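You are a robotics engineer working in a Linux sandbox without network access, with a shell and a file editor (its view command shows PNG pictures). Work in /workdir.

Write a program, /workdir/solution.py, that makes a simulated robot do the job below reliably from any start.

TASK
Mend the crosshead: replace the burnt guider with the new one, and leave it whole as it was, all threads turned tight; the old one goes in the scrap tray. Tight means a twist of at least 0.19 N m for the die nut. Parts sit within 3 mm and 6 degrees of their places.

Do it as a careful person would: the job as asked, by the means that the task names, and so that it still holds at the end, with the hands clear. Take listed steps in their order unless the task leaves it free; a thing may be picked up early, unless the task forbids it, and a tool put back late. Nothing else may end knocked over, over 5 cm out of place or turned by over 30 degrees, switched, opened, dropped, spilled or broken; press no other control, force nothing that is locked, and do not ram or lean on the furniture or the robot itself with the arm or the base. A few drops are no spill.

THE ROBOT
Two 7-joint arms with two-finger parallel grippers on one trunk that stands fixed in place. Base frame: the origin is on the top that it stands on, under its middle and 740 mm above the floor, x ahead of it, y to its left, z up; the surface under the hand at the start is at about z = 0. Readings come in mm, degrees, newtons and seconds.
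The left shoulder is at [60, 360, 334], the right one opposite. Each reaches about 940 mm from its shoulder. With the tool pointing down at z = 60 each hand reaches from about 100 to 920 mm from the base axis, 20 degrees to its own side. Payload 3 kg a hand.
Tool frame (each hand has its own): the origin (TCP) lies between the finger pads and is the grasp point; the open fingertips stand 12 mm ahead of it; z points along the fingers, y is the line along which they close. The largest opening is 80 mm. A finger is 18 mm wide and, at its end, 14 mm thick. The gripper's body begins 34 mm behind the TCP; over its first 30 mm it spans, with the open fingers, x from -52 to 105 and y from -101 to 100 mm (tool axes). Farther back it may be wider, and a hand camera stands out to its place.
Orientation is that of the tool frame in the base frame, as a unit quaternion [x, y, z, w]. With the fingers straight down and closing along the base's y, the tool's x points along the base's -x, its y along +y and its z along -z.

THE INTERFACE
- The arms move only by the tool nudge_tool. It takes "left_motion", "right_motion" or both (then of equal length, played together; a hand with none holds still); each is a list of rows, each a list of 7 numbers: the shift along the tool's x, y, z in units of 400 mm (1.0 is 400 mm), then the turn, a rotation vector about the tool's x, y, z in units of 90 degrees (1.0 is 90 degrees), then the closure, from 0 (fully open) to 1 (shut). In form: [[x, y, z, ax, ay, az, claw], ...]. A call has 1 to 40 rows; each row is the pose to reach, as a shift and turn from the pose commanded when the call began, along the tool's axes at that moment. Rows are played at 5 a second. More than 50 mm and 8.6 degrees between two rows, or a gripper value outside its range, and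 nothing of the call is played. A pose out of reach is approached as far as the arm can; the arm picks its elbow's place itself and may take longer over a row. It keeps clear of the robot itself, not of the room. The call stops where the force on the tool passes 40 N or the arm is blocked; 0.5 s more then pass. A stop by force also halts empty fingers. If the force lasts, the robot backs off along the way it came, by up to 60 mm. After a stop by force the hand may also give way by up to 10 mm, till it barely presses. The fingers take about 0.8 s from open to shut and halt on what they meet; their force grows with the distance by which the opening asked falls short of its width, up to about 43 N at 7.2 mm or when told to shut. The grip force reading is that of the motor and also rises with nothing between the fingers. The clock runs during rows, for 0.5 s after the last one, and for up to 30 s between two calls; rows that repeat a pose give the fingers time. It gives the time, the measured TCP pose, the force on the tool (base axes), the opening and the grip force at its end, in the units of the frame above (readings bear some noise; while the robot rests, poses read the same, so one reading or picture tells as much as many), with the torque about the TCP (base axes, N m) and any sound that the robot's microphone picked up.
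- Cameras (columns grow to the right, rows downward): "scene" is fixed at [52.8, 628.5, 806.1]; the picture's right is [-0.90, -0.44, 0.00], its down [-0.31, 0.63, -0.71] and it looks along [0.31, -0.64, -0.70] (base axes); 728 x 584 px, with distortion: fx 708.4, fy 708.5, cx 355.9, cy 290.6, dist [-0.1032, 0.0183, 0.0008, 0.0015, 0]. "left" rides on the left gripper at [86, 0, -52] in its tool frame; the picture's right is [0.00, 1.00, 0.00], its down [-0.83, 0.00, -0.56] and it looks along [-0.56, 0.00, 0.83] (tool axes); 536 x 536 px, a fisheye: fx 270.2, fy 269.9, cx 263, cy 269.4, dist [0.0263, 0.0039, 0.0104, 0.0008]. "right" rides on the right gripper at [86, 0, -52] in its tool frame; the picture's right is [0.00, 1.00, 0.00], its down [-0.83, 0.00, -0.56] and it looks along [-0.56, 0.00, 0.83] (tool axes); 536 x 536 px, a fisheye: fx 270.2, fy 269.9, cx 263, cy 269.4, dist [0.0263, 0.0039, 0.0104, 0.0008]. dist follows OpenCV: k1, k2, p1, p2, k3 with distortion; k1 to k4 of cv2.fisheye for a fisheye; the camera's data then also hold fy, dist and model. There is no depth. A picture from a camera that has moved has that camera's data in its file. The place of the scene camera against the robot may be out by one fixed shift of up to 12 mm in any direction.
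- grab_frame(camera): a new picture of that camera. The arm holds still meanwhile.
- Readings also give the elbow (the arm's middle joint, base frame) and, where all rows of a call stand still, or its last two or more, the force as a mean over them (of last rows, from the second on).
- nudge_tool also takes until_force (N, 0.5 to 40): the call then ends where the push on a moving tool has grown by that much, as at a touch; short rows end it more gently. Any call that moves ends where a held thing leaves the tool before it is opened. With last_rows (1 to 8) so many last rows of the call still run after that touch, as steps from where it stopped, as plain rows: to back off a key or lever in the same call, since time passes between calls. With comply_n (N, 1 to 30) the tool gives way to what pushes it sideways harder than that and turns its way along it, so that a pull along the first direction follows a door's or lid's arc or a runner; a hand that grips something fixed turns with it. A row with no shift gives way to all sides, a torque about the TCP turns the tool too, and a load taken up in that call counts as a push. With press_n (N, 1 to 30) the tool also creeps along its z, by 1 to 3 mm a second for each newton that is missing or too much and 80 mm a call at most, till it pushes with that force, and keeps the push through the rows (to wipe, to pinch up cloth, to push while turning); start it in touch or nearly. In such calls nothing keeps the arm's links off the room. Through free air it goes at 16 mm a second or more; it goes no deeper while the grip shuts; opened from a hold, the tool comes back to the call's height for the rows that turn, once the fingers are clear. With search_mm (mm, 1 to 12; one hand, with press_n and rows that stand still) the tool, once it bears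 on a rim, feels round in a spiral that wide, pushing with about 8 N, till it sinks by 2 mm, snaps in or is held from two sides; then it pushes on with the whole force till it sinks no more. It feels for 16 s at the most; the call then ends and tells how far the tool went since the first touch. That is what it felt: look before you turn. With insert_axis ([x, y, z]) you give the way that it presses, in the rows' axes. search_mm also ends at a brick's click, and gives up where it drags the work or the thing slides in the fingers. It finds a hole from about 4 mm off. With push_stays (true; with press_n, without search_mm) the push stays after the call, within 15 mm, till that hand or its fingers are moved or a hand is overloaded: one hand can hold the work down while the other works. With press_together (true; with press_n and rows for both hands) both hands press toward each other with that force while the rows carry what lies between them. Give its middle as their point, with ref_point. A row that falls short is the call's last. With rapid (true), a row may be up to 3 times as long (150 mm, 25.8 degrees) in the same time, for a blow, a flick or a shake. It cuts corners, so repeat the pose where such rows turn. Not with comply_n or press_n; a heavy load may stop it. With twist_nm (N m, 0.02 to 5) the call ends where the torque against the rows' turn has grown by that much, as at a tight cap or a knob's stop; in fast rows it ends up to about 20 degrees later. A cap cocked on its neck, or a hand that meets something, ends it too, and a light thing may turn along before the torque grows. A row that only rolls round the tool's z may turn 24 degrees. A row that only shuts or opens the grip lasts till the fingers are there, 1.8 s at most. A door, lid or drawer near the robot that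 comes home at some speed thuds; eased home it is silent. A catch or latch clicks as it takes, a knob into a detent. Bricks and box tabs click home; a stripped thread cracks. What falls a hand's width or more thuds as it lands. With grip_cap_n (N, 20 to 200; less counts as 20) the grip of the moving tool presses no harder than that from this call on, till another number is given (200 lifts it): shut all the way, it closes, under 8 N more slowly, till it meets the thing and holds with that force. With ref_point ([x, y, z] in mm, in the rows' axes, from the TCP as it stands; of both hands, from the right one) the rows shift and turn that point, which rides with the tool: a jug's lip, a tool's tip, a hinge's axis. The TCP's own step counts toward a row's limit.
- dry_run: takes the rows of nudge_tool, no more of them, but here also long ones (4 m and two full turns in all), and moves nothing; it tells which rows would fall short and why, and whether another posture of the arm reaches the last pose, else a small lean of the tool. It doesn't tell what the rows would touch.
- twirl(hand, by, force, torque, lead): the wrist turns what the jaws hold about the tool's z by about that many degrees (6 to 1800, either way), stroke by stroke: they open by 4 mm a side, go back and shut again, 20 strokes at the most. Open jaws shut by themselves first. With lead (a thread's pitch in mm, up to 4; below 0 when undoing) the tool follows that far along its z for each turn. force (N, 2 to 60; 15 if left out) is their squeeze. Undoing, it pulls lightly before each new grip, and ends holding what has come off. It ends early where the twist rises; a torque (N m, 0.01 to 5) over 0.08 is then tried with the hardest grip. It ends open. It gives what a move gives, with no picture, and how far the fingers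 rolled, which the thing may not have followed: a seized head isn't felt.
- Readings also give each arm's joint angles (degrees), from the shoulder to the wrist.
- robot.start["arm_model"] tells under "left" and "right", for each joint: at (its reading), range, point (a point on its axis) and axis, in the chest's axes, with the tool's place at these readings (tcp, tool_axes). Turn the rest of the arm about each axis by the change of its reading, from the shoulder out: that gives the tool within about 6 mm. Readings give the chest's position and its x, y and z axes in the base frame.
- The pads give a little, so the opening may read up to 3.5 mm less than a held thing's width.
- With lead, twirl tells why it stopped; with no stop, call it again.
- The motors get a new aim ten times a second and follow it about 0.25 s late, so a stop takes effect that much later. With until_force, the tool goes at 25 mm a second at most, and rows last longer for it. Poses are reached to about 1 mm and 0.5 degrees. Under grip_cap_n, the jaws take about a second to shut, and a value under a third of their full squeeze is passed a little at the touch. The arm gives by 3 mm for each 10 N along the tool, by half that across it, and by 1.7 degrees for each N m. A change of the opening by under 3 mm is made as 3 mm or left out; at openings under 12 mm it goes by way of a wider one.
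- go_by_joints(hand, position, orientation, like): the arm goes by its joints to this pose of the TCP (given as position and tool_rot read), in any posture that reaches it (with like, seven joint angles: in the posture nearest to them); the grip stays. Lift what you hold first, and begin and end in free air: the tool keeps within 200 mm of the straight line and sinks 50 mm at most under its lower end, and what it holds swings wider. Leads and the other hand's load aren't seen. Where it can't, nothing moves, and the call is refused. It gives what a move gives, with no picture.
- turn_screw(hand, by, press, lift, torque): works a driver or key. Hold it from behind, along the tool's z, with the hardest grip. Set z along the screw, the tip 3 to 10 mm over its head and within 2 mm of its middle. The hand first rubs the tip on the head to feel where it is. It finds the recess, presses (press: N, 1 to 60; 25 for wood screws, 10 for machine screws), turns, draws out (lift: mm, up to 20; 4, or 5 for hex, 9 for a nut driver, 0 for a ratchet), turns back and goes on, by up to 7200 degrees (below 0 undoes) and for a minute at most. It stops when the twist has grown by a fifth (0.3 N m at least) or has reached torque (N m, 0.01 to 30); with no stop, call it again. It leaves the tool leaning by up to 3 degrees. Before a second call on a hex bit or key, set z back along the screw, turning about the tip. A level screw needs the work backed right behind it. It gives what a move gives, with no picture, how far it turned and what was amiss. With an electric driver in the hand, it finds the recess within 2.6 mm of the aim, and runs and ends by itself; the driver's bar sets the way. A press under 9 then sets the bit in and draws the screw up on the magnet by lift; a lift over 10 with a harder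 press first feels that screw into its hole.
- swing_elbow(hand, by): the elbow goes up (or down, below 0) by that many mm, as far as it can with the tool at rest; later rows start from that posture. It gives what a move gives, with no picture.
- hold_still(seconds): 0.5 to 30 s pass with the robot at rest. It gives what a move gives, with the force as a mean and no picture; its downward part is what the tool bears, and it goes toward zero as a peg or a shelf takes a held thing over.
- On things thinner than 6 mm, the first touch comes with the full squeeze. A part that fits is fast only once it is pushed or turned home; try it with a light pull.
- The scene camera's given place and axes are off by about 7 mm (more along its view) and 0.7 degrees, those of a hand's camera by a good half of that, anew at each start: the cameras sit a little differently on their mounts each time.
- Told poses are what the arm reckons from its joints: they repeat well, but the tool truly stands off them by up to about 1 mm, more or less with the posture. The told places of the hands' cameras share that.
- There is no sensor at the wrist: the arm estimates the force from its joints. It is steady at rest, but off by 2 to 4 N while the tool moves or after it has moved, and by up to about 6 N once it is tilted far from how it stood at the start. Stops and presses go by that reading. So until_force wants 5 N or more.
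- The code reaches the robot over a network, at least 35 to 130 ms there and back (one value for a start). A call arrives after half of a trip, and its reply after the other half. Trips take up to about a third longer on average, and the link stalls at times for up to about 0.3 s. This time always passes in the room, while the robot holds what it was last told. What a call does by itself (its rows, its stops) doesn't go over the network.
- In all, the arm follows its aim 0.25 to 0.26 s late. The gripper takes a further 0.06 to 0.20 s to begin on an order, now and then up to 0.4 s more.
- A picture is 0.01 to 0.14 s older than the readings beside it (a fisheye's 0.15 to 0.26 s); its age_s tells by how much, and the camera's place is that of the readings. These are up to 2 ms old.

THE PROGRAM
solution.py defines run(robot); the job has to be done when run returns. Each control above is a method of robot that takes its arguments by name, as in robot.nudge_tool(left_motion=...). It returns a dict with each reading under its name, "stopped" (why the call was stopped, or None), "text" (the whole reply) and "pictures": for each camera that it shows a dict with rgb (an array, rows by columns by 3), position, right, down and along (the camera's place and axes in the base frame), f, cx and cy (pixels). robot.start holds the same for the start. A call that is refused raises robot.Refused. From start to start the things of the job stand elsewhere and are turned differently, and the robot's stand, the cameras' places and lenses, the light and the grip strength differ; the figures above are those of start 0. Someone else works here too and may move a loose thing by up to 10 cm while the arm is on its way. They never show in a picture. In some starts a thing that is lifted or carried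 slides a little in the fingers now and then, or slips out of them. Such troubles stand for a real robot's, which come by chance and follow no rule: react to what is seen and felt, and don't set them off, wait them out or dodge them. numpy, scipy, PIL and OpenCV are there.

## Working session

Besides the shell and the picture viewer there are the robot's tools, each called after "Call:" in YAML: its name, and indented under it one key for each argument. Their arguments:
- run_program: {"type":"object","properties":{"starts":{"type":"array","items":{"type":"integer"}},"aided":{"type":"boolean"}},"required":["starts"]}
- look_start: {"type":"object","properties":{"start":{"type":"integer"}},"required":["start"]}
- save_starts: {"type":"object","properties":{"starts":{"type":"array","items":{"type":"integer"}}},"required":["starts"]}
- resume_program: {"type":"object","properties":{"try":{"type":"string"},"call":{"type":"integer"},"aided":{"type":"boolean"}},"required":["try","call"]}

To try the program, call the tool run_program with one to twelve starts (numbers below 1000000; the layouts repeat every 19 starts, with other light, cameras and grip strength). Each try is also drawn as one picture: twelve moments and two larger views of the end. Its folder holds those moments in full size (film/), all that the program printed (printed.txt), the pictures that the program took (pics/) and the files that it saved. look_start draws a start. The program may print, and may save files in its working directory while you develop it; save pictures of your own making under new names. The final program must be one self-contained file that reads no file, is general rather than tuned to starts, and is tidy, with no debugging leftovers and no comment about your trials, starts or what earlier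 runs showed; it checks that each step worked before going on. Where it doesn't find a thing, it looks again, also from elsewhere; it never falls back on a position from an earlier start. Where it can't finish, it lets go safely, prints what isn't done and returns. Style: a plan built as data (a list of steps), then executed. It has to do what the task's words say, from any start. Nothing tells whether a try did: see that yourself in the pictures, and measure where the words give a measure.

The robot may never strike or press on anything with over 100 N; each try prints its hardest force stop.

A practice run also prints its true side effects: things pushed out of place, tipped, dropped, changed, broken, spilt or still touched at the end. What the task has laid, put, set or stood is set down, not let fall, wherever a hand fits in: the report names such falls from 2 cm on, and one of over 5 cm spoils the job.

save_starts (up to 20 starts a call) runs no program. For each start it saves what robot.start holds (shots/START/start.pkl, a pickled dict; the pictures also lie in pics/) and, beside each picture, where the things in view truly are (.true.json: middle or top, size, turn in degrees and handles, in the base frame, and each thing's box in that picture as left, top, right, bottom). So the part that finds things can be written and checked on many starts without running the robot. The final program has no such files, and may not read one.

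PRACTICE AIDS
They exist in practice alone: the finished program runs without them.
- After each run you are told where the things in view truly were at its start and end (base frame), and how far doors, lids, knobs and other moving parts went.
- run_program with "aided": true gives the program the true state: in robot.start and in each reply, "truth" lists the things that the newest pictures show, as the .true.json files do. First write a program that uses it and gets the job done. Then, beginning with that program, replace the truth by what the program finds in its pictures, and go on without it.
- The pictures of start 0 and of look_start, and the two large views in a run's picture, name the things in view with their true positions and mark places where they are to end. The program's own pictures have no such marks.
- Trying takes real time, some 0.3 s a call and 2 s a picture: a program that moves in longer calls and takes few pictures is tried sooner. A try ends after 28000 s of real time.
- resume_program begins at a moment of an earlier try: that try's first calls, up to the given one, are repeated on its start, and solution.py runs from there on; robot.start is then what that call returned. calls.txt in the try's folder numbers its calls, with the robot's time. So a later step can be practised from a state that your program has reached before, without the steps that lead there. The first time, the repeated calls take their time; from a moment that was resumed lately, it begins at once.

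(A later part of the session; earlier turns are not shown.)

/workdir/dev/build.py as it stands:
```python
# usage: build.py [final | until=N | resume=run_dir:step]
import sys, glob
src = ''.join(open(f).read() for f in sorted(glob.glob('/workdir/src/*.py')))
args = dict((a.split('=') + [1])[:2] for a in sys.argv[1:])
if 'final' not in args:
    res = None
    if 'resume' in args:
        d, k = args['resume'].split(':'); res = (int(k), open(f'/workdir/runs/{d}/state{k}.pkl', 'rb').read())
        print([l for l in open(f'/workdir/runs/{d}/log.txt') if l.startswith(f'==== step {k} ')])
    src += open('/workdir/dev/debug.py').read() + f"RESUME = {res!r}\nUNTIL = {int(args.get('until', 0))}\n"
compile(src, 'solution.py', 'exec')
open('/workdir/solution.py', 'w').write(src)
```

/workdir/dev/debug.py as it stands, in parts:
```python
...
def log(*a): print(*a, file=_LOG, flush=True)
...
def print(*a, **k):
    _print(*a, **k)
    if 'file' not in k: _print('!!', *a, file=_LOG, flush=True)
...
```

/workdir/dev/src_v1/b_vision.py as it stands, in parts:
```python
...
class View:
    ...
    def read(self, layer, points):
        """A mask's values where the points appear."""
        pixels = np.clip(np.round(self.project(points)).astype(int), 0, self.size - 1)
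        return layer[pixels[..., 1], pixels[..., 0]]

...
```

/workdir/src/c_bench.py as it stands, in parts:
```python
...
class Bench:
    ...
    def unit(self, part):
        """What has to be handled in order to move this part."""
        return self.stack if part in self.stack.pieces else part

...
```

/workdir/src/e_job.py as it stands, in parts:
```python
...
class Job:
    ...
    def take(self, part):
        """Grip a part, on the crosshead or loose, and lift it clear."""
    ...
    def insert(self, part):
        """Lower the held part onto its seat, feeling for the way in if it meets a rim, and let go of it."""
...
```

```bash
SAG = 20                # how far a load may slide down in the fingers unnoticed
SURE = 0.45             # the least score for a thing to count as found
STROKE, THREAD_PITCH, THREAD_TURNS = 220, 2.0, 4
TWIST_AIM, TWIST_LEAST = 0.4, 0.28      # N m; well over the 0.19 asked for, as the reading is rough


@dataclass
class Grasp:
    """Where the hand goes for a part, how far it opens, and how it then holds the part."""
    hand: Pose
    opening: float
    held: Pose


def holding(held, place, yaw):
    """The hand's pose, with this heading, that gives a part held like this the origin and pitch of `place`."""
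    hand = Pose(np.zeros(3), yaw, place.pitch - held.pitch)
    return hand.shifted(place.at - hand.to_base(held.at))


def above_floor(hand, floor):
    """The hand's pose, raised if the fingertips would touch the floor."""
    return hand.shifted(UP * max(0, floor + 1.5 - hand.to_base(fingers(0))[:, 2].min()))


class Job:
    """The steps of the plan and what they share."""

    def __init__(self, robot):
        self.hand, self.other = Hand(robot, 'right'), Hand(robot, 'left')
        self.bench = Bench()
        self.overview = []

    # ---- getting about

    def travel(self, goal):
        """Go to a pose, passing over everything."""
        hand, solids = self.hand, self.bench.solids()
        start = hand.pose
        for level in range(95, 420, 10):
            ends = [at_height(pose, max(pose.at[2], level)) for pose in (start, goal)]
            swept = np.vstack([hand.body(pose) for pose in between(*ends, 25, 15) + ends[:1]])
            if swept[:, 2].min() > SAFE_LEVEL and clearance(solids, swept) > 10 + SAG * bool(hand.part):
                break
        hand.move(*[end for end in ends if end.at[2] == level], goal)

    def hover(self, pose, level=SAFE_LEVEL + 1):
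        """The pose raised till the hand and its load are all above the level."""
        return pose.shifted(UP * max(0, level - self.hand.body(pose)[:, 2].min()))

    def look_from(self, pose):
        self.travel(pose)
        return self.hand.look()

    def look_at_head(self):
        head = self.bench.head
        easy = self.hand.easy_yaw(head.at)
        yaw = np.clip(self.hand.pose.yaw, easy - 120, easy + 120)
        return self.look_from(Pose(head.at + UP * (self.bench.stack_top() + 30), yaw))

    def effort(self, pose, opening, solids):
        """How awkward a pose of the hand is; infinite where there is no room for it."""
        strain = abs(pose.yaw - self.hand.easy_yaw(pose.at))
        if strain > 150:
            return np.inf
        finger_room = clearance(solids, pose.to_base(fingers(opening))) - 0.5
        housing_room = clearance(solids, self.hand.housing(pose)) - 3
        if min(finger_room, housing_room) < 0:
            return np.inf
        return (abs(pose.pitch) + 0.15 * strain + 0.05 * abs(pose.yaw - self.hand.pose.yaw)
                + 3 * max(15 - min(finger_room, housing_room), 0) + 1.5 * max(22 - housing_room, 0))

    def placing(self, place):
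        """The easiest pose within reach that puts the part in the hand on that place, if there is one."""
        hand = self.hand
        solids, floor = self.bench.solids(), self.bench.ground(place.at)
        poses = [above_floor(holding(hand.held, place, yaw), floor) for yaw in np.arange(-120, 285, 15)]
        rated = sorted(((self.effort(pose, hand.part.grip_width + 14, solids), pose) for pose in poses),
                       key=lambda entry: entry[0])
        return next((pose for cost, pose in rated if cost < np.inf and hand.can_reach(pose.shifted(UP * 70), pose)), None)

    # ---- finding things

    def survey(self):
        """Park the other arm and find the crosshead and the leaflet from above."""
        self.other.move(PARKED)
        self.overview = []
        for lookout in LOOKOUTS:
            self.hand.move(lookout)
            self.overview.append(self.hand.look())
            if len(self.overview) > 1:
                self.bench.head, score = find_patch(self.overview[-2:], 'blue', PLATE.top, 2 * PLATE.half, hole=48)
                if score > 0.35:
                    return self.find_leaflet()
        raise GiveUp('the crosshead is nowhere to be seen')

    def find_leaflet(self):
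        edge, score = find_patch(self.overview, 'white', 0, (12, LEAFLET_WIDTH), edge_only=True)
        self.bench.leaflet = edge.moved(-6, 0) if score > 0.3 else None

    def calibrate(self):
        """Measure the crosshead and the camera's mount from three sides, then all that stands around."""
        hand, bench = self.hand, self.bench
        views = [self.look_from(Pose(bench.head.at + UP * 205, hand.easy_yaw(bench.head.at) + STROKE / 2))]
        for _ in range(2):
            hand.roll(-STROKE / 2)
            hand.play([hand.row()])
            views.append(hand.look())
        views += self.overview
        fit, mount = fit_head(views, bench.head, hand.mount)
        bench.head = fit.pose
        if fit.match < 0.55:
            raise Trouble('the crosshead does not match its pictures')
        hand.mount = mount
        for view in views:
            view.remount(mount)

        def bare_beyond_plate(head):
            points = head.to_base(grid((68, 74, 80), (-8, 0, 8), [45]))
            return sum(view.read(view.colours['mat'] | view.colours['blue'], points).sum() for view in views)

        bench.head = min(bench.head, replace(bench.head, yaw=bench.head.yaw + 180), key=bare_beyond_plate)
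        self.find_leaflet()
        self.find_containers(self.overview)
        self.note([NEW], views)

    def find_containers(self, views):
        hidden = behind(self.bench.fixture() + self.bench.parts() + self.hand.load())
        for name, slab, colour in (('tray', TRAY, 'red'), ('holder', HOLDER, 'white')):
            pose, score = find_slab(views, slab, colour, hidden)
            if score > 0.55:
                setattr(self.bench, name, pose)

    def note(self, parts, views):
        """Enter the one of these parts that the pictures show loose, if any; a tie goes to the first."""
        found = [(*Finder(part, self.bench, views).anywhere(), part) for part in parts]
        least = max(SURE, max(score for _, score, _ in found) - 0.06)
        for pose, score, part in found:
            if score >= least:
                self.bench.loose[part] = pose
                return part
        return None

    def confirm(self, part, view):
        """Whether the picture shows a loose part as it is entered. If not, the part counts as missing."""
        bench = self.bench
        expected = bench.loose.pop(part)
        pose, score = Finder(part, bench, [view]).near(expected)
        if score > SURE - 0.03 and np.linalg.norm(pose.at - expected.at) < 8:
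            bench.loose[part] = pose
        else:
            bench.missing[part] = expected.at
        return part in bench.loose

    def search(self, parts, near):
        """Look for one of these parts, first about a point and then all over the bench; tell which one it is."""
        offset = near[:2] - self.hand.shoulder
        reach = np.linalg.norm(offset)
        over = np.array([*self.hand.shoulder + offset * np.clip(reach, 330, 700) / reach, 220])
        easy, views = self.hand.easy_yaw(over), []
        for pose in [Pose(over, easy + by) for by in (-130, -45, 45, 130)] + LOOKOUTS:
            views.append(self.look_from(pose))
            if len(views) % 2 == 0:
                self.find_containers(views[-4:])
            if len(views) > 3 and (part := self.note(parts, views[-4:])):
                return part
        raise GiveUp(f'the {parts[0].name} is nowhere to be seen')

    def retrieve(self, part):
        """Find a missing part, on its seat or loose. Of a stack that has come apart, the rest then count as missing."""
        bench = self.bench
        near, remains, found = bench.missing[part], REMAINS.get(part, [part]), None
        if np.linalg.norm((near - bench.head.at)[:2]) < 60:
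            view = self.look_at_head()
            found = next((one for one in remains if self.height_on_head(one, view) is not None), None)
        if found:
            bench.fitted.append(found)
        else:
            found = self.search(remains, near)
        del bench.missing[part]
        if found is not part:
            bench.stack = found
            bench.missing |= {piece: near for piece in part.pieces if piece not in (found, *found.pieces)}

    def sight_head(self, view):
        """Where this picture shows the crosshead; that takes out what the arm is off by in this posture."""
        bench = self.bench
        hidden = behind(bench.fixture()[:2] + bench.parts() + self.hand.load())
        fit = fit_shape([view], BARE_HEAD, lambda values: bench.head.shifted([*values, 0]), (1, 1), hidden, (4, 3, 2, 1.5))
        return fit.pose if fit.match > 0.4 else bench.head

    def sight_load(self, view):
        """Measure how the part sits in the fingers."""
        hand = self.hand
        firm, free = (fit_load(view, hand.part, hand.held, firm) for firm in (True, False))
        fit = free if abs(free.values[2]) > 3 and free.match > firm.match + 0.08 else firm
        if fit.match < 0.4:
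            raise Dropped(f'the {hand.part.name} does not sit in the fingers as it should')
        hand.held = fit.pose

    def height_on_head(self, part, view):
        """How far above its place the picture shows a part on the crosshead; None if it isn't there."""
        bench = self.bench
        seat = at_height(self.sight_head(view), bench.seat(part).at[2])
        hidden = behind(bench.fixture()[2:4] + bench.parts(without=[part]), -1)
        fits = [fit_shape([view], part.shape, seat.shifted, (0.5, 0.5, 8), hidden, (4, 3, 2, 1.5), start=UP * rise)
                for rise in (0, 4, 8)]
        best = max(fits, key=lambda fit: fit.match)
        return best.values[2] if best.match > 0.45 and best.values[2] > -4 else None

    # ---- picking up

    def grasps(self, part, pose):
        """The ways of gripping a part that leave room for the hand, the easiest first."""
        solids, rated = self.bench.solids(without=[part]), []
        floor = self.bench.ground(pose.moved(0, 0, part.shape.height / 2).at)
        lying = pose.pitch % 180
        tips = grid((-9, 9), [0], [-12])
        for pitch in (25, 30, 35, 45, -25, -35, -45) if lying else (0, 15, 25, 35, -15, -25):
            for yaw in pose.yaw % 180 + np.arange(-360, 361, 180) if lying else np.arange(-120, 285, 15):
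                hand = Pose(pose.at, yaw, pitch)
                hand = hand.shifted(pose.axis * (part.tips_at - pose.to_own(hand.to_base(tips))[:, 2].min()))
                hand = above_floor(hand, floor)
                held = Pose(hand.to_own(pose.at), 0, pose.pitch * round(np.cos(np.radians(yaw - pose.yaw))) - pitch)
                if abs(held.pitch) > 70 or held.to_base(part.shape.hull)[:, 2].max() > 33:
                    continue
                for spare, cost in ((28, 0), (14, 15), (7, 40)):
                    opening = min(part.grip_width + spare, WIDE_OPEN)
                    rated.append((cost + abs(held.pitch) + self.effort(hand, opening, solids), Grasp(hand, opening, held)))
        return [grasp for cost, grasp in sorted(rated, key=lambda entry: entry[0]) if cost < np.inf]

    def choose_grasp(self, part, pose):
        tried = set()
        for grasp in self.grasps(part, pose):
            if (grasp.hand.yaw, grasp.hand.pitch) not in tried:
                tried.add((grasp.hand.yaw, grasp.hand.pitch))
                if self.hand.can_reach(grasp.hand.shifted(UP * 70), grasp.hand):
                    return grasp
        return None

    def come_over_loose(self, part):
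        """Hover over a loose part and confirm its place from there; gives the grasp."""
        bench = self.bench
        if part not in bench.loose:
            self.search([part], bench.head.at)
        expected = bench.loose[part]
        grasp = self.choose_grasp(part, expected)
        if not grasp:
            bench.missing[part] = bench.loose.pop(part).at
            raise Trouble(f'the {part.name} cannot be gripped where it seems to be')
        self.hand.opening = grasp.opening
        if not self.confirm(part, self.look_from(self.hover(replace(grasp.hand, pitch=max(grasp.hand.pitch, -15))))):
            raise Trouble(f'the {part.name} is not where it was')
        seen = bench.loose[part]
        hand = Pose(np.zeros(3), grasp.hand.yaw + seen.yaw - expected.yaw, grasp.hand.pitch)
        return replace(grasp, hand=hand.shifted(seen.at - hand.to_base(grasp.held.at)))

    def come_over_fitted(self, part):
        """Hover over a part on the crosshead and measure its place from there; gives the grasp."""
        bench = self.bench
        grasp = self.choose_grasp(part, bench.seat(part))
        if not grasp:
            raise GiveUp(f'there is no room to grip the {part.name}')
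        self.hand.opening = grasp.opening
        view = self.look_from(self.hover(grasp.hand, bench.stack_top() + 20))
        rise = self.height_on_head(part, view) or 0
        return replace(grasp, hand=grasp.hand.shifted(self.sight_head(view).at - bench.head.at + UP * rise * (rise > 2)))

    def lower_onto(self, part, pose):
        """Go straight down to a pose with the fingers open round a part."""
        self.hand.align(at_height(pose, max(self.hand.pose.at[2], self.hover(pose).at[2])))
        if self.hand.move(pose, until_force=8):
            raise Trouble(f'the hand met something on its way down to the {part.name}')

    def grip_nut(self, yaw, **options):
        """Take hold of the nut on the crosshead from straight above."""
        pose = Pose(self.bench.seat(NUT).to_base(UP * (NUT.tips_at + 12)), yaw)
        self.hand.opening = NUT.grip_width + 20
        view = self.look_from(pose.shifted(UP * 60))
        self.lower_onto(NUT, pose.shifted(self.sight_head(view).at - self.bench.head.at))
        self.hand.shut_on(NUT, **options)

    def regrip_nut(self, by):
        self.hand.open_to(NUT.grip_width + 10)
        self.hand.roll(by)
        self.hand.shut_on(NUT)

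    def unscrew(self):
        """Turn the nut back till a light pull lifts it; gives how it is then held."""
        hand, bench = self.hand, self.bench
        self.grip_nut(hand.easy_yaw(bench.head.at) - STROKE / 2, grip_cap_n=200)
        for stroke in range(1, 16):
            if hand.roll(STROKE, THREAD_PITCH * STROKE / 360):
                raise Trouble('the die nut jams')
            if not bench.nut_tight or stroke * STROKE > 360 * THREAD_TURNS:
                rest = hand.pose
                if not hand.move(rest.shifted(UP * 9), until_force=12):
                    bench.nut_tight = False
                    return Pose(UP * (NUT.seat - rest.at[2]))
                hand.move(rest)
            self.regrip_nut(-STROKE)
        raise GiveUp('the die nut does not come off its thread')

    def take(self, part):
        """Grip a part, on the crosshead or loose, and lift it clear."""
        hand, bench = self.hand, self.bench
        if hand.part is part:
            return
        fitted = part in bench.fitted
        if fitted and part is NUT:
            held = self.unscrew()
        else:
            grasp = self.come_over_fitted(part) if fitted else self.come_over_loose(part)
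            self.lower_onto(part, grasp.hand)
            hand.shut_on(part, grip_cap_n=200)
            held = grasp.held
        hand.part, hand.held = part, held
        if fitted:
            bench.fitted.remove(part)
            hand.move(self.hover(hand.pose, bench.stack_top() + 10), step=15)
        else:
            del bench.loose[part]
            hand.move(self.hover(hand.pose), step=25)

    # ---- putting down

    def let_go(self, level):
        """Open the fingers and rise till they are above the level."""
        self.hand.open_to(self.hand.sensed('grip_width') + 14)
        self.hand.move(self.hover(self.hand.pose, level), step=25)

    def put_down(self, place, yaw):
        """Lower the held part from above a place till it rests there, and let go of it."""
        hand, part = self.hand, self.hand.part
        pose = above_floor(holding(hand.held, place, yaw), self.bench.ground(place.at))
        hand.move(pose.shifted(UP * (SAG + 8)), step=25)
        hand.move(pose.shifted(-UP * 3), until_force=6)
        resting = at_height(hand.pose.carrying(hand.held), place.at[2])
        self.bench.loose[part] = replace(resting, pitch=place.pitch)
        self.let_go(SAFE_LEVEL + 1)

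    def free_spots(self):
        """Places on the bare mat where a part is in nobody's way, the handiest first, none close to an earlier one."""
        bench = self.bench
        spots = grid(np.arange(140, 560, 20), np.arange(-340, 340, 20), [0])
        room = np.min([solid.distance(spots + UP * 3) for solid in bench.solids()], axis=0)
        visited = [pose.at for pose in (bench.head, bench.tray, *bench.loose.values()) if pose]
        apart = np.min([np.linalg.norm(spots - at, axis=1) for at in visited], axis=0)
        reach = np.linalg.norm(spots[:, :2] - self.hand.shoulder, axis=1)
        cost = (np.linalg.norm(spots - bench.head.at, axis=1) + 8 * np.maximum(150 - apart, 0)
                + 8 * np.maximum(85 - room, 0) + 4 * np.maximum(abs(reach - 490) - 170, 0))
        cost[room < 55] = np.inf
        while cost.min() < np.inf:
            spot = spots[cost.argmin()]
            cost[np.linalg.norm(spots - spot, axis=1) < 60] = np.inf
            yield spot

    def is_bare(self, view, at):
        """Whether the picture shows nothing but mat around this point."""
        points = np.vstack([circle(radius, 0, radius, at)[0] for radius in (10, 20, 30, 40, 50)])
        points = points[~view.blind(points) & ~behind(self.bench.solids() + self.hand.load(), 5)(view, points)]
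        return len(points) < 10 or view.read(view.colours['mat'], points).mean() > 0.9

    def park(self, measure=True):
        """Stand the held part on a free place of the bench."""
        for spot in self.free_spots():
            if pose := self.placing(Pose(spot)):
                view = self.look_from(self.hover(pose))
                if measure:
                    self.sight_load(view)
                if self.is_bare(view, spot):
                    return self.put_down(Pose(spot), pose.yaw)
                self.find_containers([view])
        raise GiveUp(f'there is no place for the {self.hand.part.name}')

    # ---- steps

    def set_aside(self, piece):
        """Take a part off the crosshead and stand it on the bench."""
        part = self.bench.unit(piece)
        if part not in self.bench.loose:
            self.take(part)
            self.park()

    def sight_tray(self, view):
        """Whether the picture shows the tray about where it is entered."""
        bench, expected = self.bench, self.bench.tray
        tray, score = find_slab([view], TRAY, 'red', behind(self.hand.load()), around=expected.at, extent=(200, 200))
        bench.tray = tray if score > 0.5 else None
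        return score > 0.5 and np.linalg.norm(tray.at - expected.at) < 8

    def in_tray(self, part):
        bench = self.bench
        return part in bench.loose and bench.ground(bench.loose[part].moved(0, 0, part.shape.height / 2).at) == TRAY_FLOOR

    def scrap(self, part):
        """Put a part in the scrap tray."""
        hand, bench = self.hand, self.bench
        if self.in_tray(part):
            return
        if not bench.tray:
            self.find_containers([self.look_from(lookout) for lookout in LOOKOUTS[:4]])
        if not bench.tray:
            raise Trouble('the scrap tray is nowhere to be seen')
        self.take(part)
        for offset in grid((0, -20, 20), (0, -15, 15), [TRAY_FLOOR]):
            if pose := self.placing(Pose(bench.tray.to_base(offset))):
                break
        else:
            self.park()
            raise Trouble(f'the {part.name} cannot be brought into the scrap tray as it is held')
        expected = bench.tray
        view = self.look_from(self.hover(pose, SAFE_LEVEL + 30))
        self.sight_load(view)
        if not self.sight_tray(view):
            raise Trouble('the scrap tray is not where it was')
        self.put_down(Pose(expected.to_base(offset) + bench.tray.at - expected.at), pose.yaw)
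        view = hand.look()
        self.find_containers([view])
        if not (self.confirm(part, view) and self.in_tray(part)):
            raise Trouble(f'the {part.name} is not seen in the scrap tray')

    def insert(self, part):
        """Lower the held part onto its seat, feeling for the way in if it meets a rim, and let go of it."""
        hand, bench = self.hand, self.bench
        pose = self.placing(bench.seat(part))
        if not pose:
            self.park()
            raise Trouble(f'the {part.name} cannot be brought to its seat as it is held')
        above = bench.stack_top() + SAG - part.seat
        view = self.look_from(pose.shifted(UP * above))
        self.sight_load(view)
        pose = holding(hand.held, at_height(self.sight_head(view), part.seat), pose.yaw)
        hand.align(pose.shifted(UP * (above - SAG + 8)))
        hand.move(pose.shifted(-UP * 3), until_force=7)
        if hand.pose.at[2] > pose.at[2] + 2:
            hand.play([hand.row()] * 2, press_n=10, search_mm=3, insert_axis=list(-UP @ hand.tool_axes))
        if hand.pose.at[2] > pose.at[2] + 6:
            hand.move(at_height(hand.pose, pose.at[2] + above), step=15)
            raise Trouble(f'the {part.name} does not go down on its seat')
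        bench.fitted.append(part)
        self.let_go(bench.stack_top() + 15)

    def check_seat(self, part):
        """Make sure that a part sits in its place; one that stands proud is taken up again."""
        bench = self.bench
        rise = self.height_on_head(part, self.look_at_head())
        if rise is None:
            bench.fitted.remove(part)
            bench.missing[part] = bench.head.at
        elif rise > 2.2:
            bench.nut_tight = False
            self.take(part)
        else:
            return
        raise Trouble(f'the {part.name} does not sit in its place')

    def fit(self, piece):
        """Put a part in its place on the crosshead."""
        part = self.bench.unit(piece)
        if part not in self.bench.fitted:
            self.take(part)
            self.insert(part)
        self.check_seat(part)

    def twist_home(self):
        """Turn the gripped nut on in small steps; tell whether it then bears a firm twist."""
        twists = []
        while len(twists) < 3 or (len(twists) < 9 and np.mean(twists[-3:]) < TWIST_AIM):
            self.hand.roll(-1.5, turn_step=0.75)
            twists.append(self.hand.sensed('moment')[2])
        return np.mean(twists[-3:]) > TWIST_LEAST

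    def tighten(self):
        """Run the nut down its thread and turn it tight."""
        hand, bench = self.hand, self.bench
        if NUT not in bench.fitted:
            self.fit(NUT)
        start = hand.easy_yaw(bench.head.at) + STROKE / 2
        self.grip_nut(start, grip_cap_n=28)
        for stroke in range(1, 14):
            near_end = stroke * STROKE > 360 * THREAD_TURNS - 60
            stopped = hand.roll(-STROKE, -THREAD_PITCH * STROKE / 360, 8 if near_end else 22, twist_nm=0.33)
            if stopped and self.twist_home():
                bench.nut_tight = True
                self.let_go(bench.stack_top() + 15)
                if hand.cracked:
                    raise GiveUp('the thread of the die nut has cracked')
                return self.check_seat(NUT)
            self.regrip_nut(start - hand.pose.yaw)
        raise GiveUp('the die nut does not get tight')

    def withdraw(self):
        """Lift the hand well clear."""
        self.hand.move(at_height(self.hand.pose, 330))

    # ---- mishaps

    def inspect_fingers(self):
        """After a slip, see what the fingers still hold, if anything; the rest counts as missing."""
        hand, bench = self.hand, self.bench
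        part, held, hand.part = hand.part, hand.held, None
        bench.missing[part] = hand.pose.at
        hand.play([hand.row()] * 4)
        width = hand.sensed('grip_width')
        if width < 8:
            return
        view = hand.look()
        candidates = {part: held} | {piece: Pose(-UP * piece.shape.height / 2) for piece in part.pieces[1:]}
        fits = {one: fit_load(view, one, pose, False) for one, pose in candidates.items() if abs(one.grip_width - width) < 5}
        kept = next((one for one, fit in fits.items() if fit.match > 0.45), None)
        if not kept:
            hand.part, hand.held = replace(part, grip_width=width), held
            self.park(measure=False)
            bench.missing[part] = bench.loose.pop(next(reversed(bench.loose))).at
            return
        hand.part, hand.held = kept, fits[kept].pose
        near = bench.missing.pop(part)
        if kept is not part:
            bench.stack = CORE if kept is RING else CARRIER
            bench.missing |= {one: near for one in (bench.stack, *part.pieces[2:]) if one is not kept}

    def recover(self, trouble):
        """Get clear after a mishap, and find whatever is missing."""
        hand, bench = self.hand, self.bench
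        if isinstance(trouble, Dropped):
            self.inspect_fingers()
        if hand.part and bench.missing:
            self.park()
        if not hand.part:
            self.let_go(SAFE_LEVEL + 1)
        while bench.missing:
            self.retrieve(next(iter(bench.missing)))

    def abandon(self):
        """Put down what the hand holds and get clear."""
        for step in (self.park if self.hand.part else lambda: self.let_go(SAFE_LEVEL + 1), self.withdraw):
            try:
                step()
            except (Trouble, GiveUp) as reason:
                print(f'While stopping: {reason}.')


PLAN = [
    ('find the crosshead', Job.survey),
    ('measure the crosshead', Job.calibrate),
    ('unscrew the die nut and set it aside', Job.set_aside, NUT),
    ('take off the pressure ring', Job.set_aside, RING),
    ('take off the die', Job.set_aside, DIE),
    ('take off the die carrier', Job.set_aside, CARRIER),
    ('put the burnt guider in the scrap tray', Job.scrap, BURNT),
    ('fit the new guider', Job.fit, NEW),
    ('fit the die carrier', Job.fit, CARRIER),
    ('fit the die', Job.fit, DIE),
    ('fit the pressure ring', Job.fit, RING),
    ('put on the die nut', Job.fit, NUT),
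    ('tighten the die nut', Job.tighten),
    ('withdraw', Job.withdraw),
]


def carry_out(job, step, arguments):
    trouble = None
    for _ in range(8):
        try:
            if trouble:
                job.recover(trouble)
            return step(job, *arguments)
        except Trouble as caught:
            print(f'Trying again: {caught}.')
            trouble = caught
    raise GiveUp(str(trouble))


def run(robot):
    job = Job(robot)
    for number, (_, step, *arguments) in enumerate(PLAN):
        try:
            carry_out(job, step, arguments)
        except GiveUp as reason:
            job.abandon()
            print(f'Stopped: {reason}. Not done: {"; ".join(entry[0] for entry in PLAN[number:])}.')
            return
    print('The crosshead is mended.')
E
python - <<'E'
p='/workdir/dev/debug.py'; s=open(p).read()
s=s.replace("for _n in ('find_part', 'find_slab', 'fit_head'): _wrap(globals(), _n)","""for _n in ('find_slab', 'fit_head', 'fit_load'): _wrap(globals(), _n)
_wrap(Finder, 'anywhere'); _near = Finder.near
def _near2(self, g):
    r = _near(self, g)
    if (_S.get('stack') or [''])[-1] != 'anywhere': log('    near', self.part.name, _fmt(r))
    return r
Finder.near = _near2""")
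s=s.replace("    if isinstance(v, Part): return v.name\n","    if isinstance(v, Part): return v.name\n    if isinstance(v, Finder): return v.part.name\n")
s=s.replace("if top in ('sight_head', 'sight_load', 'height_on_head'):","if top in ('sight_head', 'height_on_head') or (top == 'fit_load' and a[1][2] < 1):")
s=s.replace("        log('       fit', top, _fmt(r))\n","        if top != 'fit_load': log('       fit', top, _fmt(r))\n")
s=s.replace("for _n in ('sight_head', 'sight_load', 'height_on_head', 'choose_grasp', 'placing', 'is_bare'):","for _n in ('sight_head', 'height_on_head', 'choose_grasp', 'placing', 'is_bare', 'twist_home'):")
s=s.replace("for _n in ('recover', 'search', 'take'):","for _n in ('recover', 'search', 'take', 'retrieve', 'park', 'insert'):")
s=s.replace("tight=b.nut_tight,","tight=b.nut_tight, stack=b.stack.name,").replace("(NUT, RING, DIE, CARRIER, PACK, BURNT, NEW)","(NUT, RING, DIE, CARRIER, CORE, PACK, BURNT, NEW)").replace("b.nut_tight = s['tight']","b.nut_tight = s['tight']; b.stack = N[s['stack']]")
s=s.replace("                if 'fall short' in rep['text']: log(f\"  #{_S['calls']} dry:\", rep['text'][:90].replace('\\n', ' '))","                if 'fall short' in rep['text']: _S['dry'] = _S.get('dry', 0) + 1")
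s=s.replace("            else:\n                h =","            else:\n                if _S.get('dry'): log('   dry runs short:', _S.pop('dry'))\n                h =")
open(p,'w').write(s)
p='/workdir/dev/off.py'; s=open(p).read()
s=s.replace("CARRIER, PACK","CARRIER, CORE, PACK")
open(p,'w').write(s)
E
python dev/build.py && python -m pyflakes solution.py 2>&1 | head
```

```text
python3.13: No module named pyflakes
```

```bash
cd /workdir && python - <<'E'
p='src/e_job.py'; s=open(p).read()
s=s.replace('''        part = self.bench.unit(piece)
        if part not in self.bench.fitted:
            self.take(part)
            self.insert(part)
''','''        part = self.bench.unit(piece)
        if piece in part.pieces[1:]:
            return
        if part not in self.bench.fitted:
            self.take(part)
            self.insert(part)
''').replace('"""Put a part in its place on the crosshead."""','"""Put a part in its place on the crosshead, unless it has gone there with the carrier."""')
open(p,'w').write(s)
E
python dev/build.py; cat > dev/sum.py <<'E'
# usage: sum.py prefix  : short account of each run
import sys, glob, re
for d in sorted(sum((glob.glob(f'/workdir/runs/{a}*') for a in sys.argv[1:]), [])):
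    L = open(d + '/log.txt').read().split('\n')
    print(d.split('/')[-1], f"L{int(d.split('start')[-1]) % 19}", 'searches', sum('search_mm' in l for l in L), '|', ' | '.join(l[3:110].replace('Trying again: ', '') for l in L if l.startswith('!!')))
E
```

```text
(no output)
```

Call:
run_program:
  starts: [39,48,57,58,64,66,68,69,72,73,74,67]
  aided: true

```text
start 39: the program ran to its end; ended at 336 s after 157 calls; force stops 0; side effects: none; picture: runs/017_start39/film.png
truly, at the start (base frame, mm): new guider middle [302.0, 85.0, 9.0], turned -82.0 degrees; crosshead die middle [205.0, 150.0, 130.0], turned -90.0 degrees; pressure ring middle [205.0, 150.0, 139.0], turned -90.0 degrees; die nut middle [205.0, 150.0, 115.0], turned -90.0 degrees; scrap top [284.0, -112.0, 4.0], turned -93.0 degrees; leaflet middle [459.0, 51.0, 133.0], turned -88.0 degrees; scrap tray middle [284.0, -112.0, 18.0], turned -93.0 degrees
truly, at the end (base frame, mm): new guider middle [302.0, 85.0, 9.0], turned -82.0 degrees; die carrier middle [399.0, -240.0, 18.0], turned -150.0 degrees; crosshead die middle [399.0, -240.0, 45.0], turned -150.0 degrees; pressure ring middle [399.0, -240.0, 54.0], turned -149.0 degrees; die nut middle [244.0, 356.0, 36.0], turned -23.0 degrees; burnt guider middle [284.0, -112.0, 29.0], turned -61.0 degrees; scrap top [284.0, -112.0, 4.0], turned -93.0 degrees; leaflet middle [459.0, 51.0, 133.0], turned -88.0 degrees; scrap tray middle [284.0, -112.0, 18.0], turned -93.0 degrees
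Trying again: the new guider cannot be gripped where it seems to be.
Trying again: the new guider cannot be gripped where it seems to be.
Trying again: the new guider cannot be gripped where it seems to be.
Trying again: the new guider cannot be gripped where it seems to be.
Trying again: the new guider cannot be gripped where it seems to be.
Trying again: the new guider cannot be gripped where it seems to be.
Trying again: the new guider cannot be gripped where it seems to be.
Trying again: the new guider cannot be gripped where it seems to be.
Stopped: the new guider cannot be gripped where it seems to be. Not done: fit the new guider; fit the die carrier; fit the die; fit the pressure ring; put on the die nut; tighten the die nut; withdraw.
cpu 72 calls 157 pics 41

start 48: the program ran to its end; ended at 312 s after 184 calls; force stops 0; side effects: none; picture: runs/017_start48/film.png
truly, at the start (base frame, mm): new guider middle [453.0, 121.0, 25.0], turned 0.0 degrees; crosshead die middle [305.0, 150.0, 130.0], turned -90.0 degrees; pressure ring middle [305.0, 150.0, 139.0], turned -90.0 degrees; die nut middle [305.0, 150.0, 115.0], turned -90.0 degrees; scrap top [415.0, -111.0, 4.0], turned 102.0 degrees; leaflet middle [626.0, 35.0, 133.0], turned -95.0 degrees; scrap tray middle [415.0, -111.0, 18.0], turned 102.0 degrees
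truly, at the end (base frame, mm): new guider middle [305.0, 150.0, 99.0], turned -16.0 degrees; crosshead die middle [305.0, 150.0, 130.0], turned -88.0 degrees; pressure ring middle [305.0, 150.0, 139.0], turned -88.0 degrees; die nut middle [305.0, 150.0, 115.0], turned -104.0 degrees; burnt guider middle [415.0, -112.0, 29.0], turned -150.0 degrees; scrap top [415.0, -111.0, 4.0], turned 102.0 degrees; leaflet middle [626.0, 35.0, 133.0], turned -95.0 degrees; scrap tray middle [415.0, -111.0, 18.0], turned 102.0 degrees
The crosshead is mended.
cpu 20 calls 184 pics 23

start 57: the program ran to its end; ended at 284 s after 168 calls; force stops 0; side effects: none; picture: runs/017_start57/film.png
truly, at the start (base frame, mm): new guider middle [219.0, 127.0, 25.0], turned 142.0 degrees; crosshead die middle [305.0, 150.0, 130.0], turned -90.0 degrees; pressure ring middle [305.0, 150.0, 139.0], turned -90.0 degrees; die nut middle [305.0, 150.0, 115.0], turned -90.0 degrees; scrap top [362.0, -37.0, 4.0], turned 131.0 degrees; leaflet middle [614.0, 115.0, 133.0], turned -91.0 degrees; scrap tray middle [362.0, -37.0, 18.0], turned 131.0 degrees
truly, at the end (base frame, mm): new guider middle [305.0, 150.0, 99.0], turned -112.0 degrees; crosshead die middle [305.0, 149.0, 130.0], turned -86.0 degrees; pressure ring middle [305.0, 149.0, 139.0], turned -87.0 degrees; die nut middle [305.0, 150.0, 115.0], turned -100.0 degrees; burnt guider middle [361.0, -38.0, 29.0], turned -120.0 degrees; scrap top [362.0, -37.0, 4.0], turned 131.0 degrees; scrap tray middle [362.0, -37.0, 18.0], turned 131.0 degrees; leaflet middle [614.0, 115.0, 133.0], turned -91.0 degrees
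The crosshead is mended.
cpu 19 calls 168 pics 23

start 58: the program ran to its end; ended at 330 s after 163 calls; force stops 0; side effects: none; picture: runs/017_start58/film.png
truly, at the start (base frame, mm): new guider middle [302.0, 85.0, 9.0], turned -82.0 degrees; crosshead die middle [205.0, 150.0, 130.0], turned -90.0 degrees; pressure ring middle [205.0, 150.0, 139.0], turned -90.0 degrees; die nut middle [205.0, 150.0, 115.0], turned -90.0 degrees; scrap top [284.0, -112.0, 4.0], turned -93.0 degrees; leaflet middle [459.0, 51.0, 133.0], turned -88.0 degrees; scrap tray middle [284.0, -112.0, 18.0], turned -93.0 degrees
truly, at the end (base frame, mm): new guider middle [302.0, 85.0, 9.0], turned -82.0 degrees; die carrier middle [225.0, 246.0, 19.0], turned -113.0 degrees; crosshead die middle [186.0, 297.0, 13.0], turned -129.0 degrees; pressure ring middle [145.0, 304.0, 6.0], turned -95.0 degrees; die nut middle [291.0, 267.0, 26.0], turned -68.0 degrees; burnt guider middle [284.0, -113.0, 29.0], turned -61.0 degrees; scrap top [284.0, -112.0, 4.0], turned -93.0 degrees; leaflet middle [459.0, 51.0, 133.0], turned -88.0 degrees; scrap tray middle [284.0, -112.0, 18.0], turned -93.0 degrees
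Trying again: the scrap tray is not where it was.
Trying again: the scrap tray is not where it was.
Trying again: the scrap tray is not where it was.
Trying again: the new guider cannot be gripped where it seems to be.
Trying again: the new guider cannot be gripped where it seems to be.
Trying again: the new guider cannot be gripped where it seems to be.
Trying again: the new guider cannot be gripped where it seems to be.
Trying again: the new guider cannot be gripped where it seems to be.
Trying again: the new guider cannot be gripped where it seems to be.
Trying again: the new guider cannot be gripped where it seems to be.
Trying again: the new guider cannot be gripped where it seems to be.
Stopped: the new guider cannot be gripped where it seems to be. Not done: fit the new guider; fit the die carrier; fit the die; fit the pressure ring; put on the die nut; tighten the die nut; withdraw.
cpu 74 calls 163 pics 43

start 64: the program ran to its end; ended at 286 s after 174 calls; force stops 0; side effects: none; picture: runs/017_start64/film.png
truly, at the start (base frame, mm): new guider middle [193.0, 61.0, 25.0], turned 117.0 degrees; crosshead die middle [205.0, 150.0, 130.0], turned -90.0 degrees; pressure ring middle [205.0, 150.0, 139.0], turned -90.0 degrees; die nut middle [205.0, 150.0, 115.0], turned -90.0 degrees; scrap top [300.0, -116.0, 4.0], turned -59.0 degrees; leaflet middle [416.0, 261.0, 133.0], turned -73.0 degrees
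truly, at the end (base frame, mm): new guider middle [205.0, 150.0, 99.0], turned 130.0 degrees; crosshead die middle [205.0, 150.0, 130.0], turned -90.0 degrees; pressure ring middle [205.0, 150.0, 139.0], turned -90.0 degrees; die nut middle [205.0, 150.0, 115.0], turned -97.0 degrees; burnt guider middle [300.0, -117.0, 29.0], turned -150.0 degrees; scrap top [300.0, -116.0, 4.0], turned -59.0 degrees; leaflet middle [416.0, 261.0, 133.0], turned -73.0 degrees; scrap tray middle [300.0, -116.0, 18.0], turned -59.0 degrees
The crosshead is mended.
cpu 19 calls 174 pics 23

start 66: the program ran to its end; ended at 294 s after 174 calls; force stops 1, the hardest at 58 N; side effects: none; picture: runs/017_start66/film.png
truly, at the start (base frame, mm): new guider middle [343.0, 72.0, 25.0], turned -161.0 degrees; crosshead die middle [255.0, 200.0, 130.0], turned -90.0 degrees; pressure ring middle [255.0, 200.0, 139.0], turned -90.0 degrees; die nut middle [255.0, 200.0, 115.0], turned -90.0 degrees; scrap top [89.0, 122.0, 4.0], turned 12.0 degrees; leaflet middle [545.0, 186.0, 133.0], turned -107.0 degrees
truly, at the end (base frame, mm): new guider middle [255.0, 200.0, 99.0], turned -161.0 degrees; crosshead die middle [256.0, 200.0, 130.0], turned -90.0 degrees; pressure ring middle [255.0, 199.0, 139.0], turned -90.0 degrees; die nut middle [255.0, 200.0, 115.0], turned -95.0 degrees; burnt guider middle [108.0, 127.0, 29.0], turned -76.0 degrees; scrap top [89.0, 122.0, 4.0], turned 12.0 degrees; scrap tray middle [89.0, 122.0, 18.0], turned 12.0 degrees; leaflet middle [512.0, 331.0, 133.0], turned -115.0 degrees
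Trying again: the arm was stopped: stopped in row 11 (right hand): the force on the tool passed its limit at 58 N (the readings are from after the stop); the commanded pose is now the measured one.
The crosshead is mended.
cpu 21 calls 174 pics 23

start 68: the program ran to its end; ended at 292 s after 185 calls; force stops 0; side effects: none; picture: runs/017_start68/film.png
truly, at the start (base frame, mm): new guider middle [359.0, -11.0, 9.0], turned 1.0 degrees; crosshead die middle [305.0, 100.0, 130.0], turned -90.0 degrees; pressure ring middle [305.0, 100.0, 139.0], turned -90.0 degrees; die nut middle [305.0, 100.0, 115.0], turned -90.0 degrees; leaflet middle [629.0, 16.0, 133.0], turned -93.0 degrees
truly, at the end (base frame, mm): new guider middle [305.0, 100.0, 99.0], turned -33.0 degrees; crosshead die middle [305.0, 99.0, 130.0], turned -90.0 degrees; pressure ring middle [305.0, 99.0, 139.0], turned -90.0 degrees; die nut middle [305.0, 100.0, 115.0], turned -102.0 degrees; burnt guider middle [172.0, -55.0, 29.0], turned -45.0 degrees; scrap top [172.0, -68.0, 4.0], turned -85.0 degrees; scrap tray middle [172.0, -68.0, 18.0], turned -85.0 degrees; leaflet middle [629.0, 16.0, 133.0], turned -93.0 degrees
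Trying again: the scrap tray is not where it was.
Trying again: the scrap tray is not where it was.
Trying again: the scrap tray is not where it was.
The crosshead is mended.
cpu 20 calls 185 pics 26

start 69: the program ran to its end; ended at 354 s after 187 calls; force stops 0; side effects: none; picture: runs/017_start69/film.png
truly, at the start (base frame, mm): new guider middle [186.0, 153.0, 25.0], turned 48.0 degrees; crosshead die middle [255.0, 200.0, 130.0], turned -90.0 degrees; pressure ring middle [255.0, 200.0, 139.0], turned -90.0 degrees; die nut middle [255.0, 200.0, 115.0], turned -90.0 degrees; scrap top [330.0, -11.0, 4.0], turned -66.0 degrees; leaflet middle [579.0, 154.0, 133.0], turned -100.0 degrees; scrap tray middle [330.0, -11.0, 18.0], turned -66.0 degrees
truly, at the end (base frame, mm): new guider middle [255.0, 200.0, 99.0], turned 108.0 degrees; crosshead die middle [255.0, 199.0, 130.0], turned -90.0 degrees; pressure ring middle [255.0, 199.0, 139.0], turned -90.0 degrees; die nut middle [255.0, 200.0, 115.0], turned -95.0 degrees; burnt guider middle [330.0, -12.0, 29.0], turned -152.0 degrees; scrap top [330.0, -11.0, 4.0], turned -66.0 degrees; scrap tray middle [330.0, -11.0, 18.0], turned -66.0 degrees; leaflet middle [579.0, 154.0, 133.0], turned -100.0 degrees
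The crosshead is mended.
cpu 59 calls 187 pics 33

start 72: the program ran to its end; ended at 337 s after 213 calls; force stops 1, the hardest at 41 N; side effects: none; picture: runs/017_start72/film.png
truly, at the start (base frame, mm): new guider middle [146.0, -116.0, 25.0], turned -142.0 degrees; crosshead die middle [255.0, 0.0, 130.0], turned -90.0 degrees; pressure ring middle [255.0, 0.0, 139.0], turned -90.0 degrees; die nut middle [255.0, 0.0, 115.0], turned -90.0 degrees; scrap top [322.0, -249.0, 4.0], turned -89.0 degrees; leaflet middle [560.0, -79.0, 133.0], turned -100.0 degrees; scrap tray middle [322.0, -249.0, 18.0], turned -89.0 degrees
truly, at the end (base frame, mm): crosshead die middle [255.0, 0.0, 130.0], turned -90.0 degrees; pressure ring middle [255.0, 0.0, 139.0], turned -90.0 degrees; die nut middle [255.0, 0.0, 115.0], turned -98.0 degrees; burnt guider middle [322.0, -249.0, 29.0], turned -165.0 degrees; scrap top [322.0, -249.0, 4.0], turned -89.0 degrees; leaflet middle [560.0, -79.0, 133.0], turned -100.0 degrees; scrap tray middle [322.0, -249.0, 18.0], turned -89.0 degrees
Trying again: the die nut jams.
The crosshead is mended.
cpu 20 calls 213 pics 24

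start 73: the program ran to its end; ended at 287 s after 173 calls; force stops 0; side effects: none; picture: runs/017_start73/film.png
truly, at the start (base frame, mm): crosshead die middle [255.0, 50.0, 130.0], turned -90.0 degrees; pressure ring middle [255.0, 50.0, 139.0], turned -90.0 degrees; die nut middle [255.0, 50.0, 115.0], turned -90.0 degrees; scrap top [287.0, -119.0, 4.0], turned 108.0 degrees; leaflet middle [516.0, 142.0, 133.0], turned -98.0 degrees; scrap tray middle [287.0, -119.0, 18.0], turned 108.0 degrees
truly, at the end (base frame, mm): crosshead die middle [255.0, 50.0, 130.0], turned -90.0 degrees; pressure ring middle [255.0, 49.0, 139.0], turned -91.0 degrees; die nut middle [255.0, 50.0, 115.0], turned -105.0 degrees; burnt guider middle [287.0, -121.0, 29.0], turned -151.0 degrees; scrap top [287.0, -119.0, 4.0], turned 108.0 degrees; scrap tray middle [287.0, -119.0, 18.0], turned 108.0 degrees; leaflet middle [516.0, 142.0, 133.0], turned -98.0 degrees
The crosshead is mended.
cpu 19 calls 173 pics 23

start 74: the program ran to its end; ended at 330 s after 186 calls; force stops 0; side effects: none; picture: runs/017_start74/film.png
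truly, at the start (base frame, mm): new guider middle [201.0, 114.0, 25.0], turned -10.0 degrees; crosshead die middle [255.0, 200.0, 130.0], turned -90.0 degrees; pressure ring middle [255.0, 200.0, 139.0], turned -90.0 degrees; die nut middle [255.0, 200.0, 115.0], turned -90.0 degrees; scrap top [307.0, 7.0, 4.0], turned -3.0 degrees; leaflet middle [568.0, 259.0, 133.0], turned -94.0 degrees; scrap tray middle [307.0, 7.0, 18.0], turned -3.0 degrees
truly, at the end (base frame, mm): new guider middle [255.0, 200.0, 99.0], turned 38.0 degrees; crosshead die middle [255.0, 199.0, 130.0], turned -90.0 degrees; pressure ring middle [255.0, 199.0, 139.0], turned -90.0 degrees; die nut middle [255.0, 200.0, 115.0], turned -94.0 degrees; burnt guider middle [306.0, 6.0, 29.0], turned -137.0 degrees; scrap top [307.0, 7.0, 4.0], turned -3.0 degrees; scrap tray middle [307.0, 7.0, 18.0], turned -3.0 degrees; leaflet middle [568.0, 259.0, 133.0], turned -94.0 degrees
Trying again: the new guider has slipped from the fingers.
The crosshead is mended.
cpu 29 calls 186 pics 28

start 67: the program ran to its end; ended at 288 s after 169 calls; force stops 0; side effects: none; picture: runs/017_start67/film.png
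truly, at the start (base frame, mm): new guider middle [453.0, 121.0, 25.0], turned 0.0 degrees; crosshead die middle [305.0, 150.0, 130.0], turned -90.0 degrees; pressure ring middle [305.0, 150.0, 139.0], turned -90.0 degrees; die nut middle [305.0, 150.0, 115.0], turned -90.0 degrees; scrap top [415.0, -111.0, 4.0], turned 102.0 degrees; leaflet middle [626.0, 35.0, 133.0], turned -95.0 degrees
truly, at the end (base frame, mm): new guider middle [305.0, 150.0, 99.0], turned -17.0 degrees; crosshead die middle [305.0, 149.0, 130.0], turned -89.0 degrees; pressure ring middle [305.0, 149.0, 139.0], turned -89.0 degrees; die nut middle [305.0, 150.0, 115.0], turned -102.0 degrees; burnt guider middle [415.0, -113.0, 29.0], turned -149.0 degrees; scrap top [415.0, -111.0, 4.0], turned 102.0 degrees; leaflet middle [626.0, 35.0, 133.0], turned -95.0 degrees; scrap tray middle [415.0, -111.0, 18.0], turned 102.0 degrees
The crosshead is mended.
cpu 20 calls 169 pics 23
```

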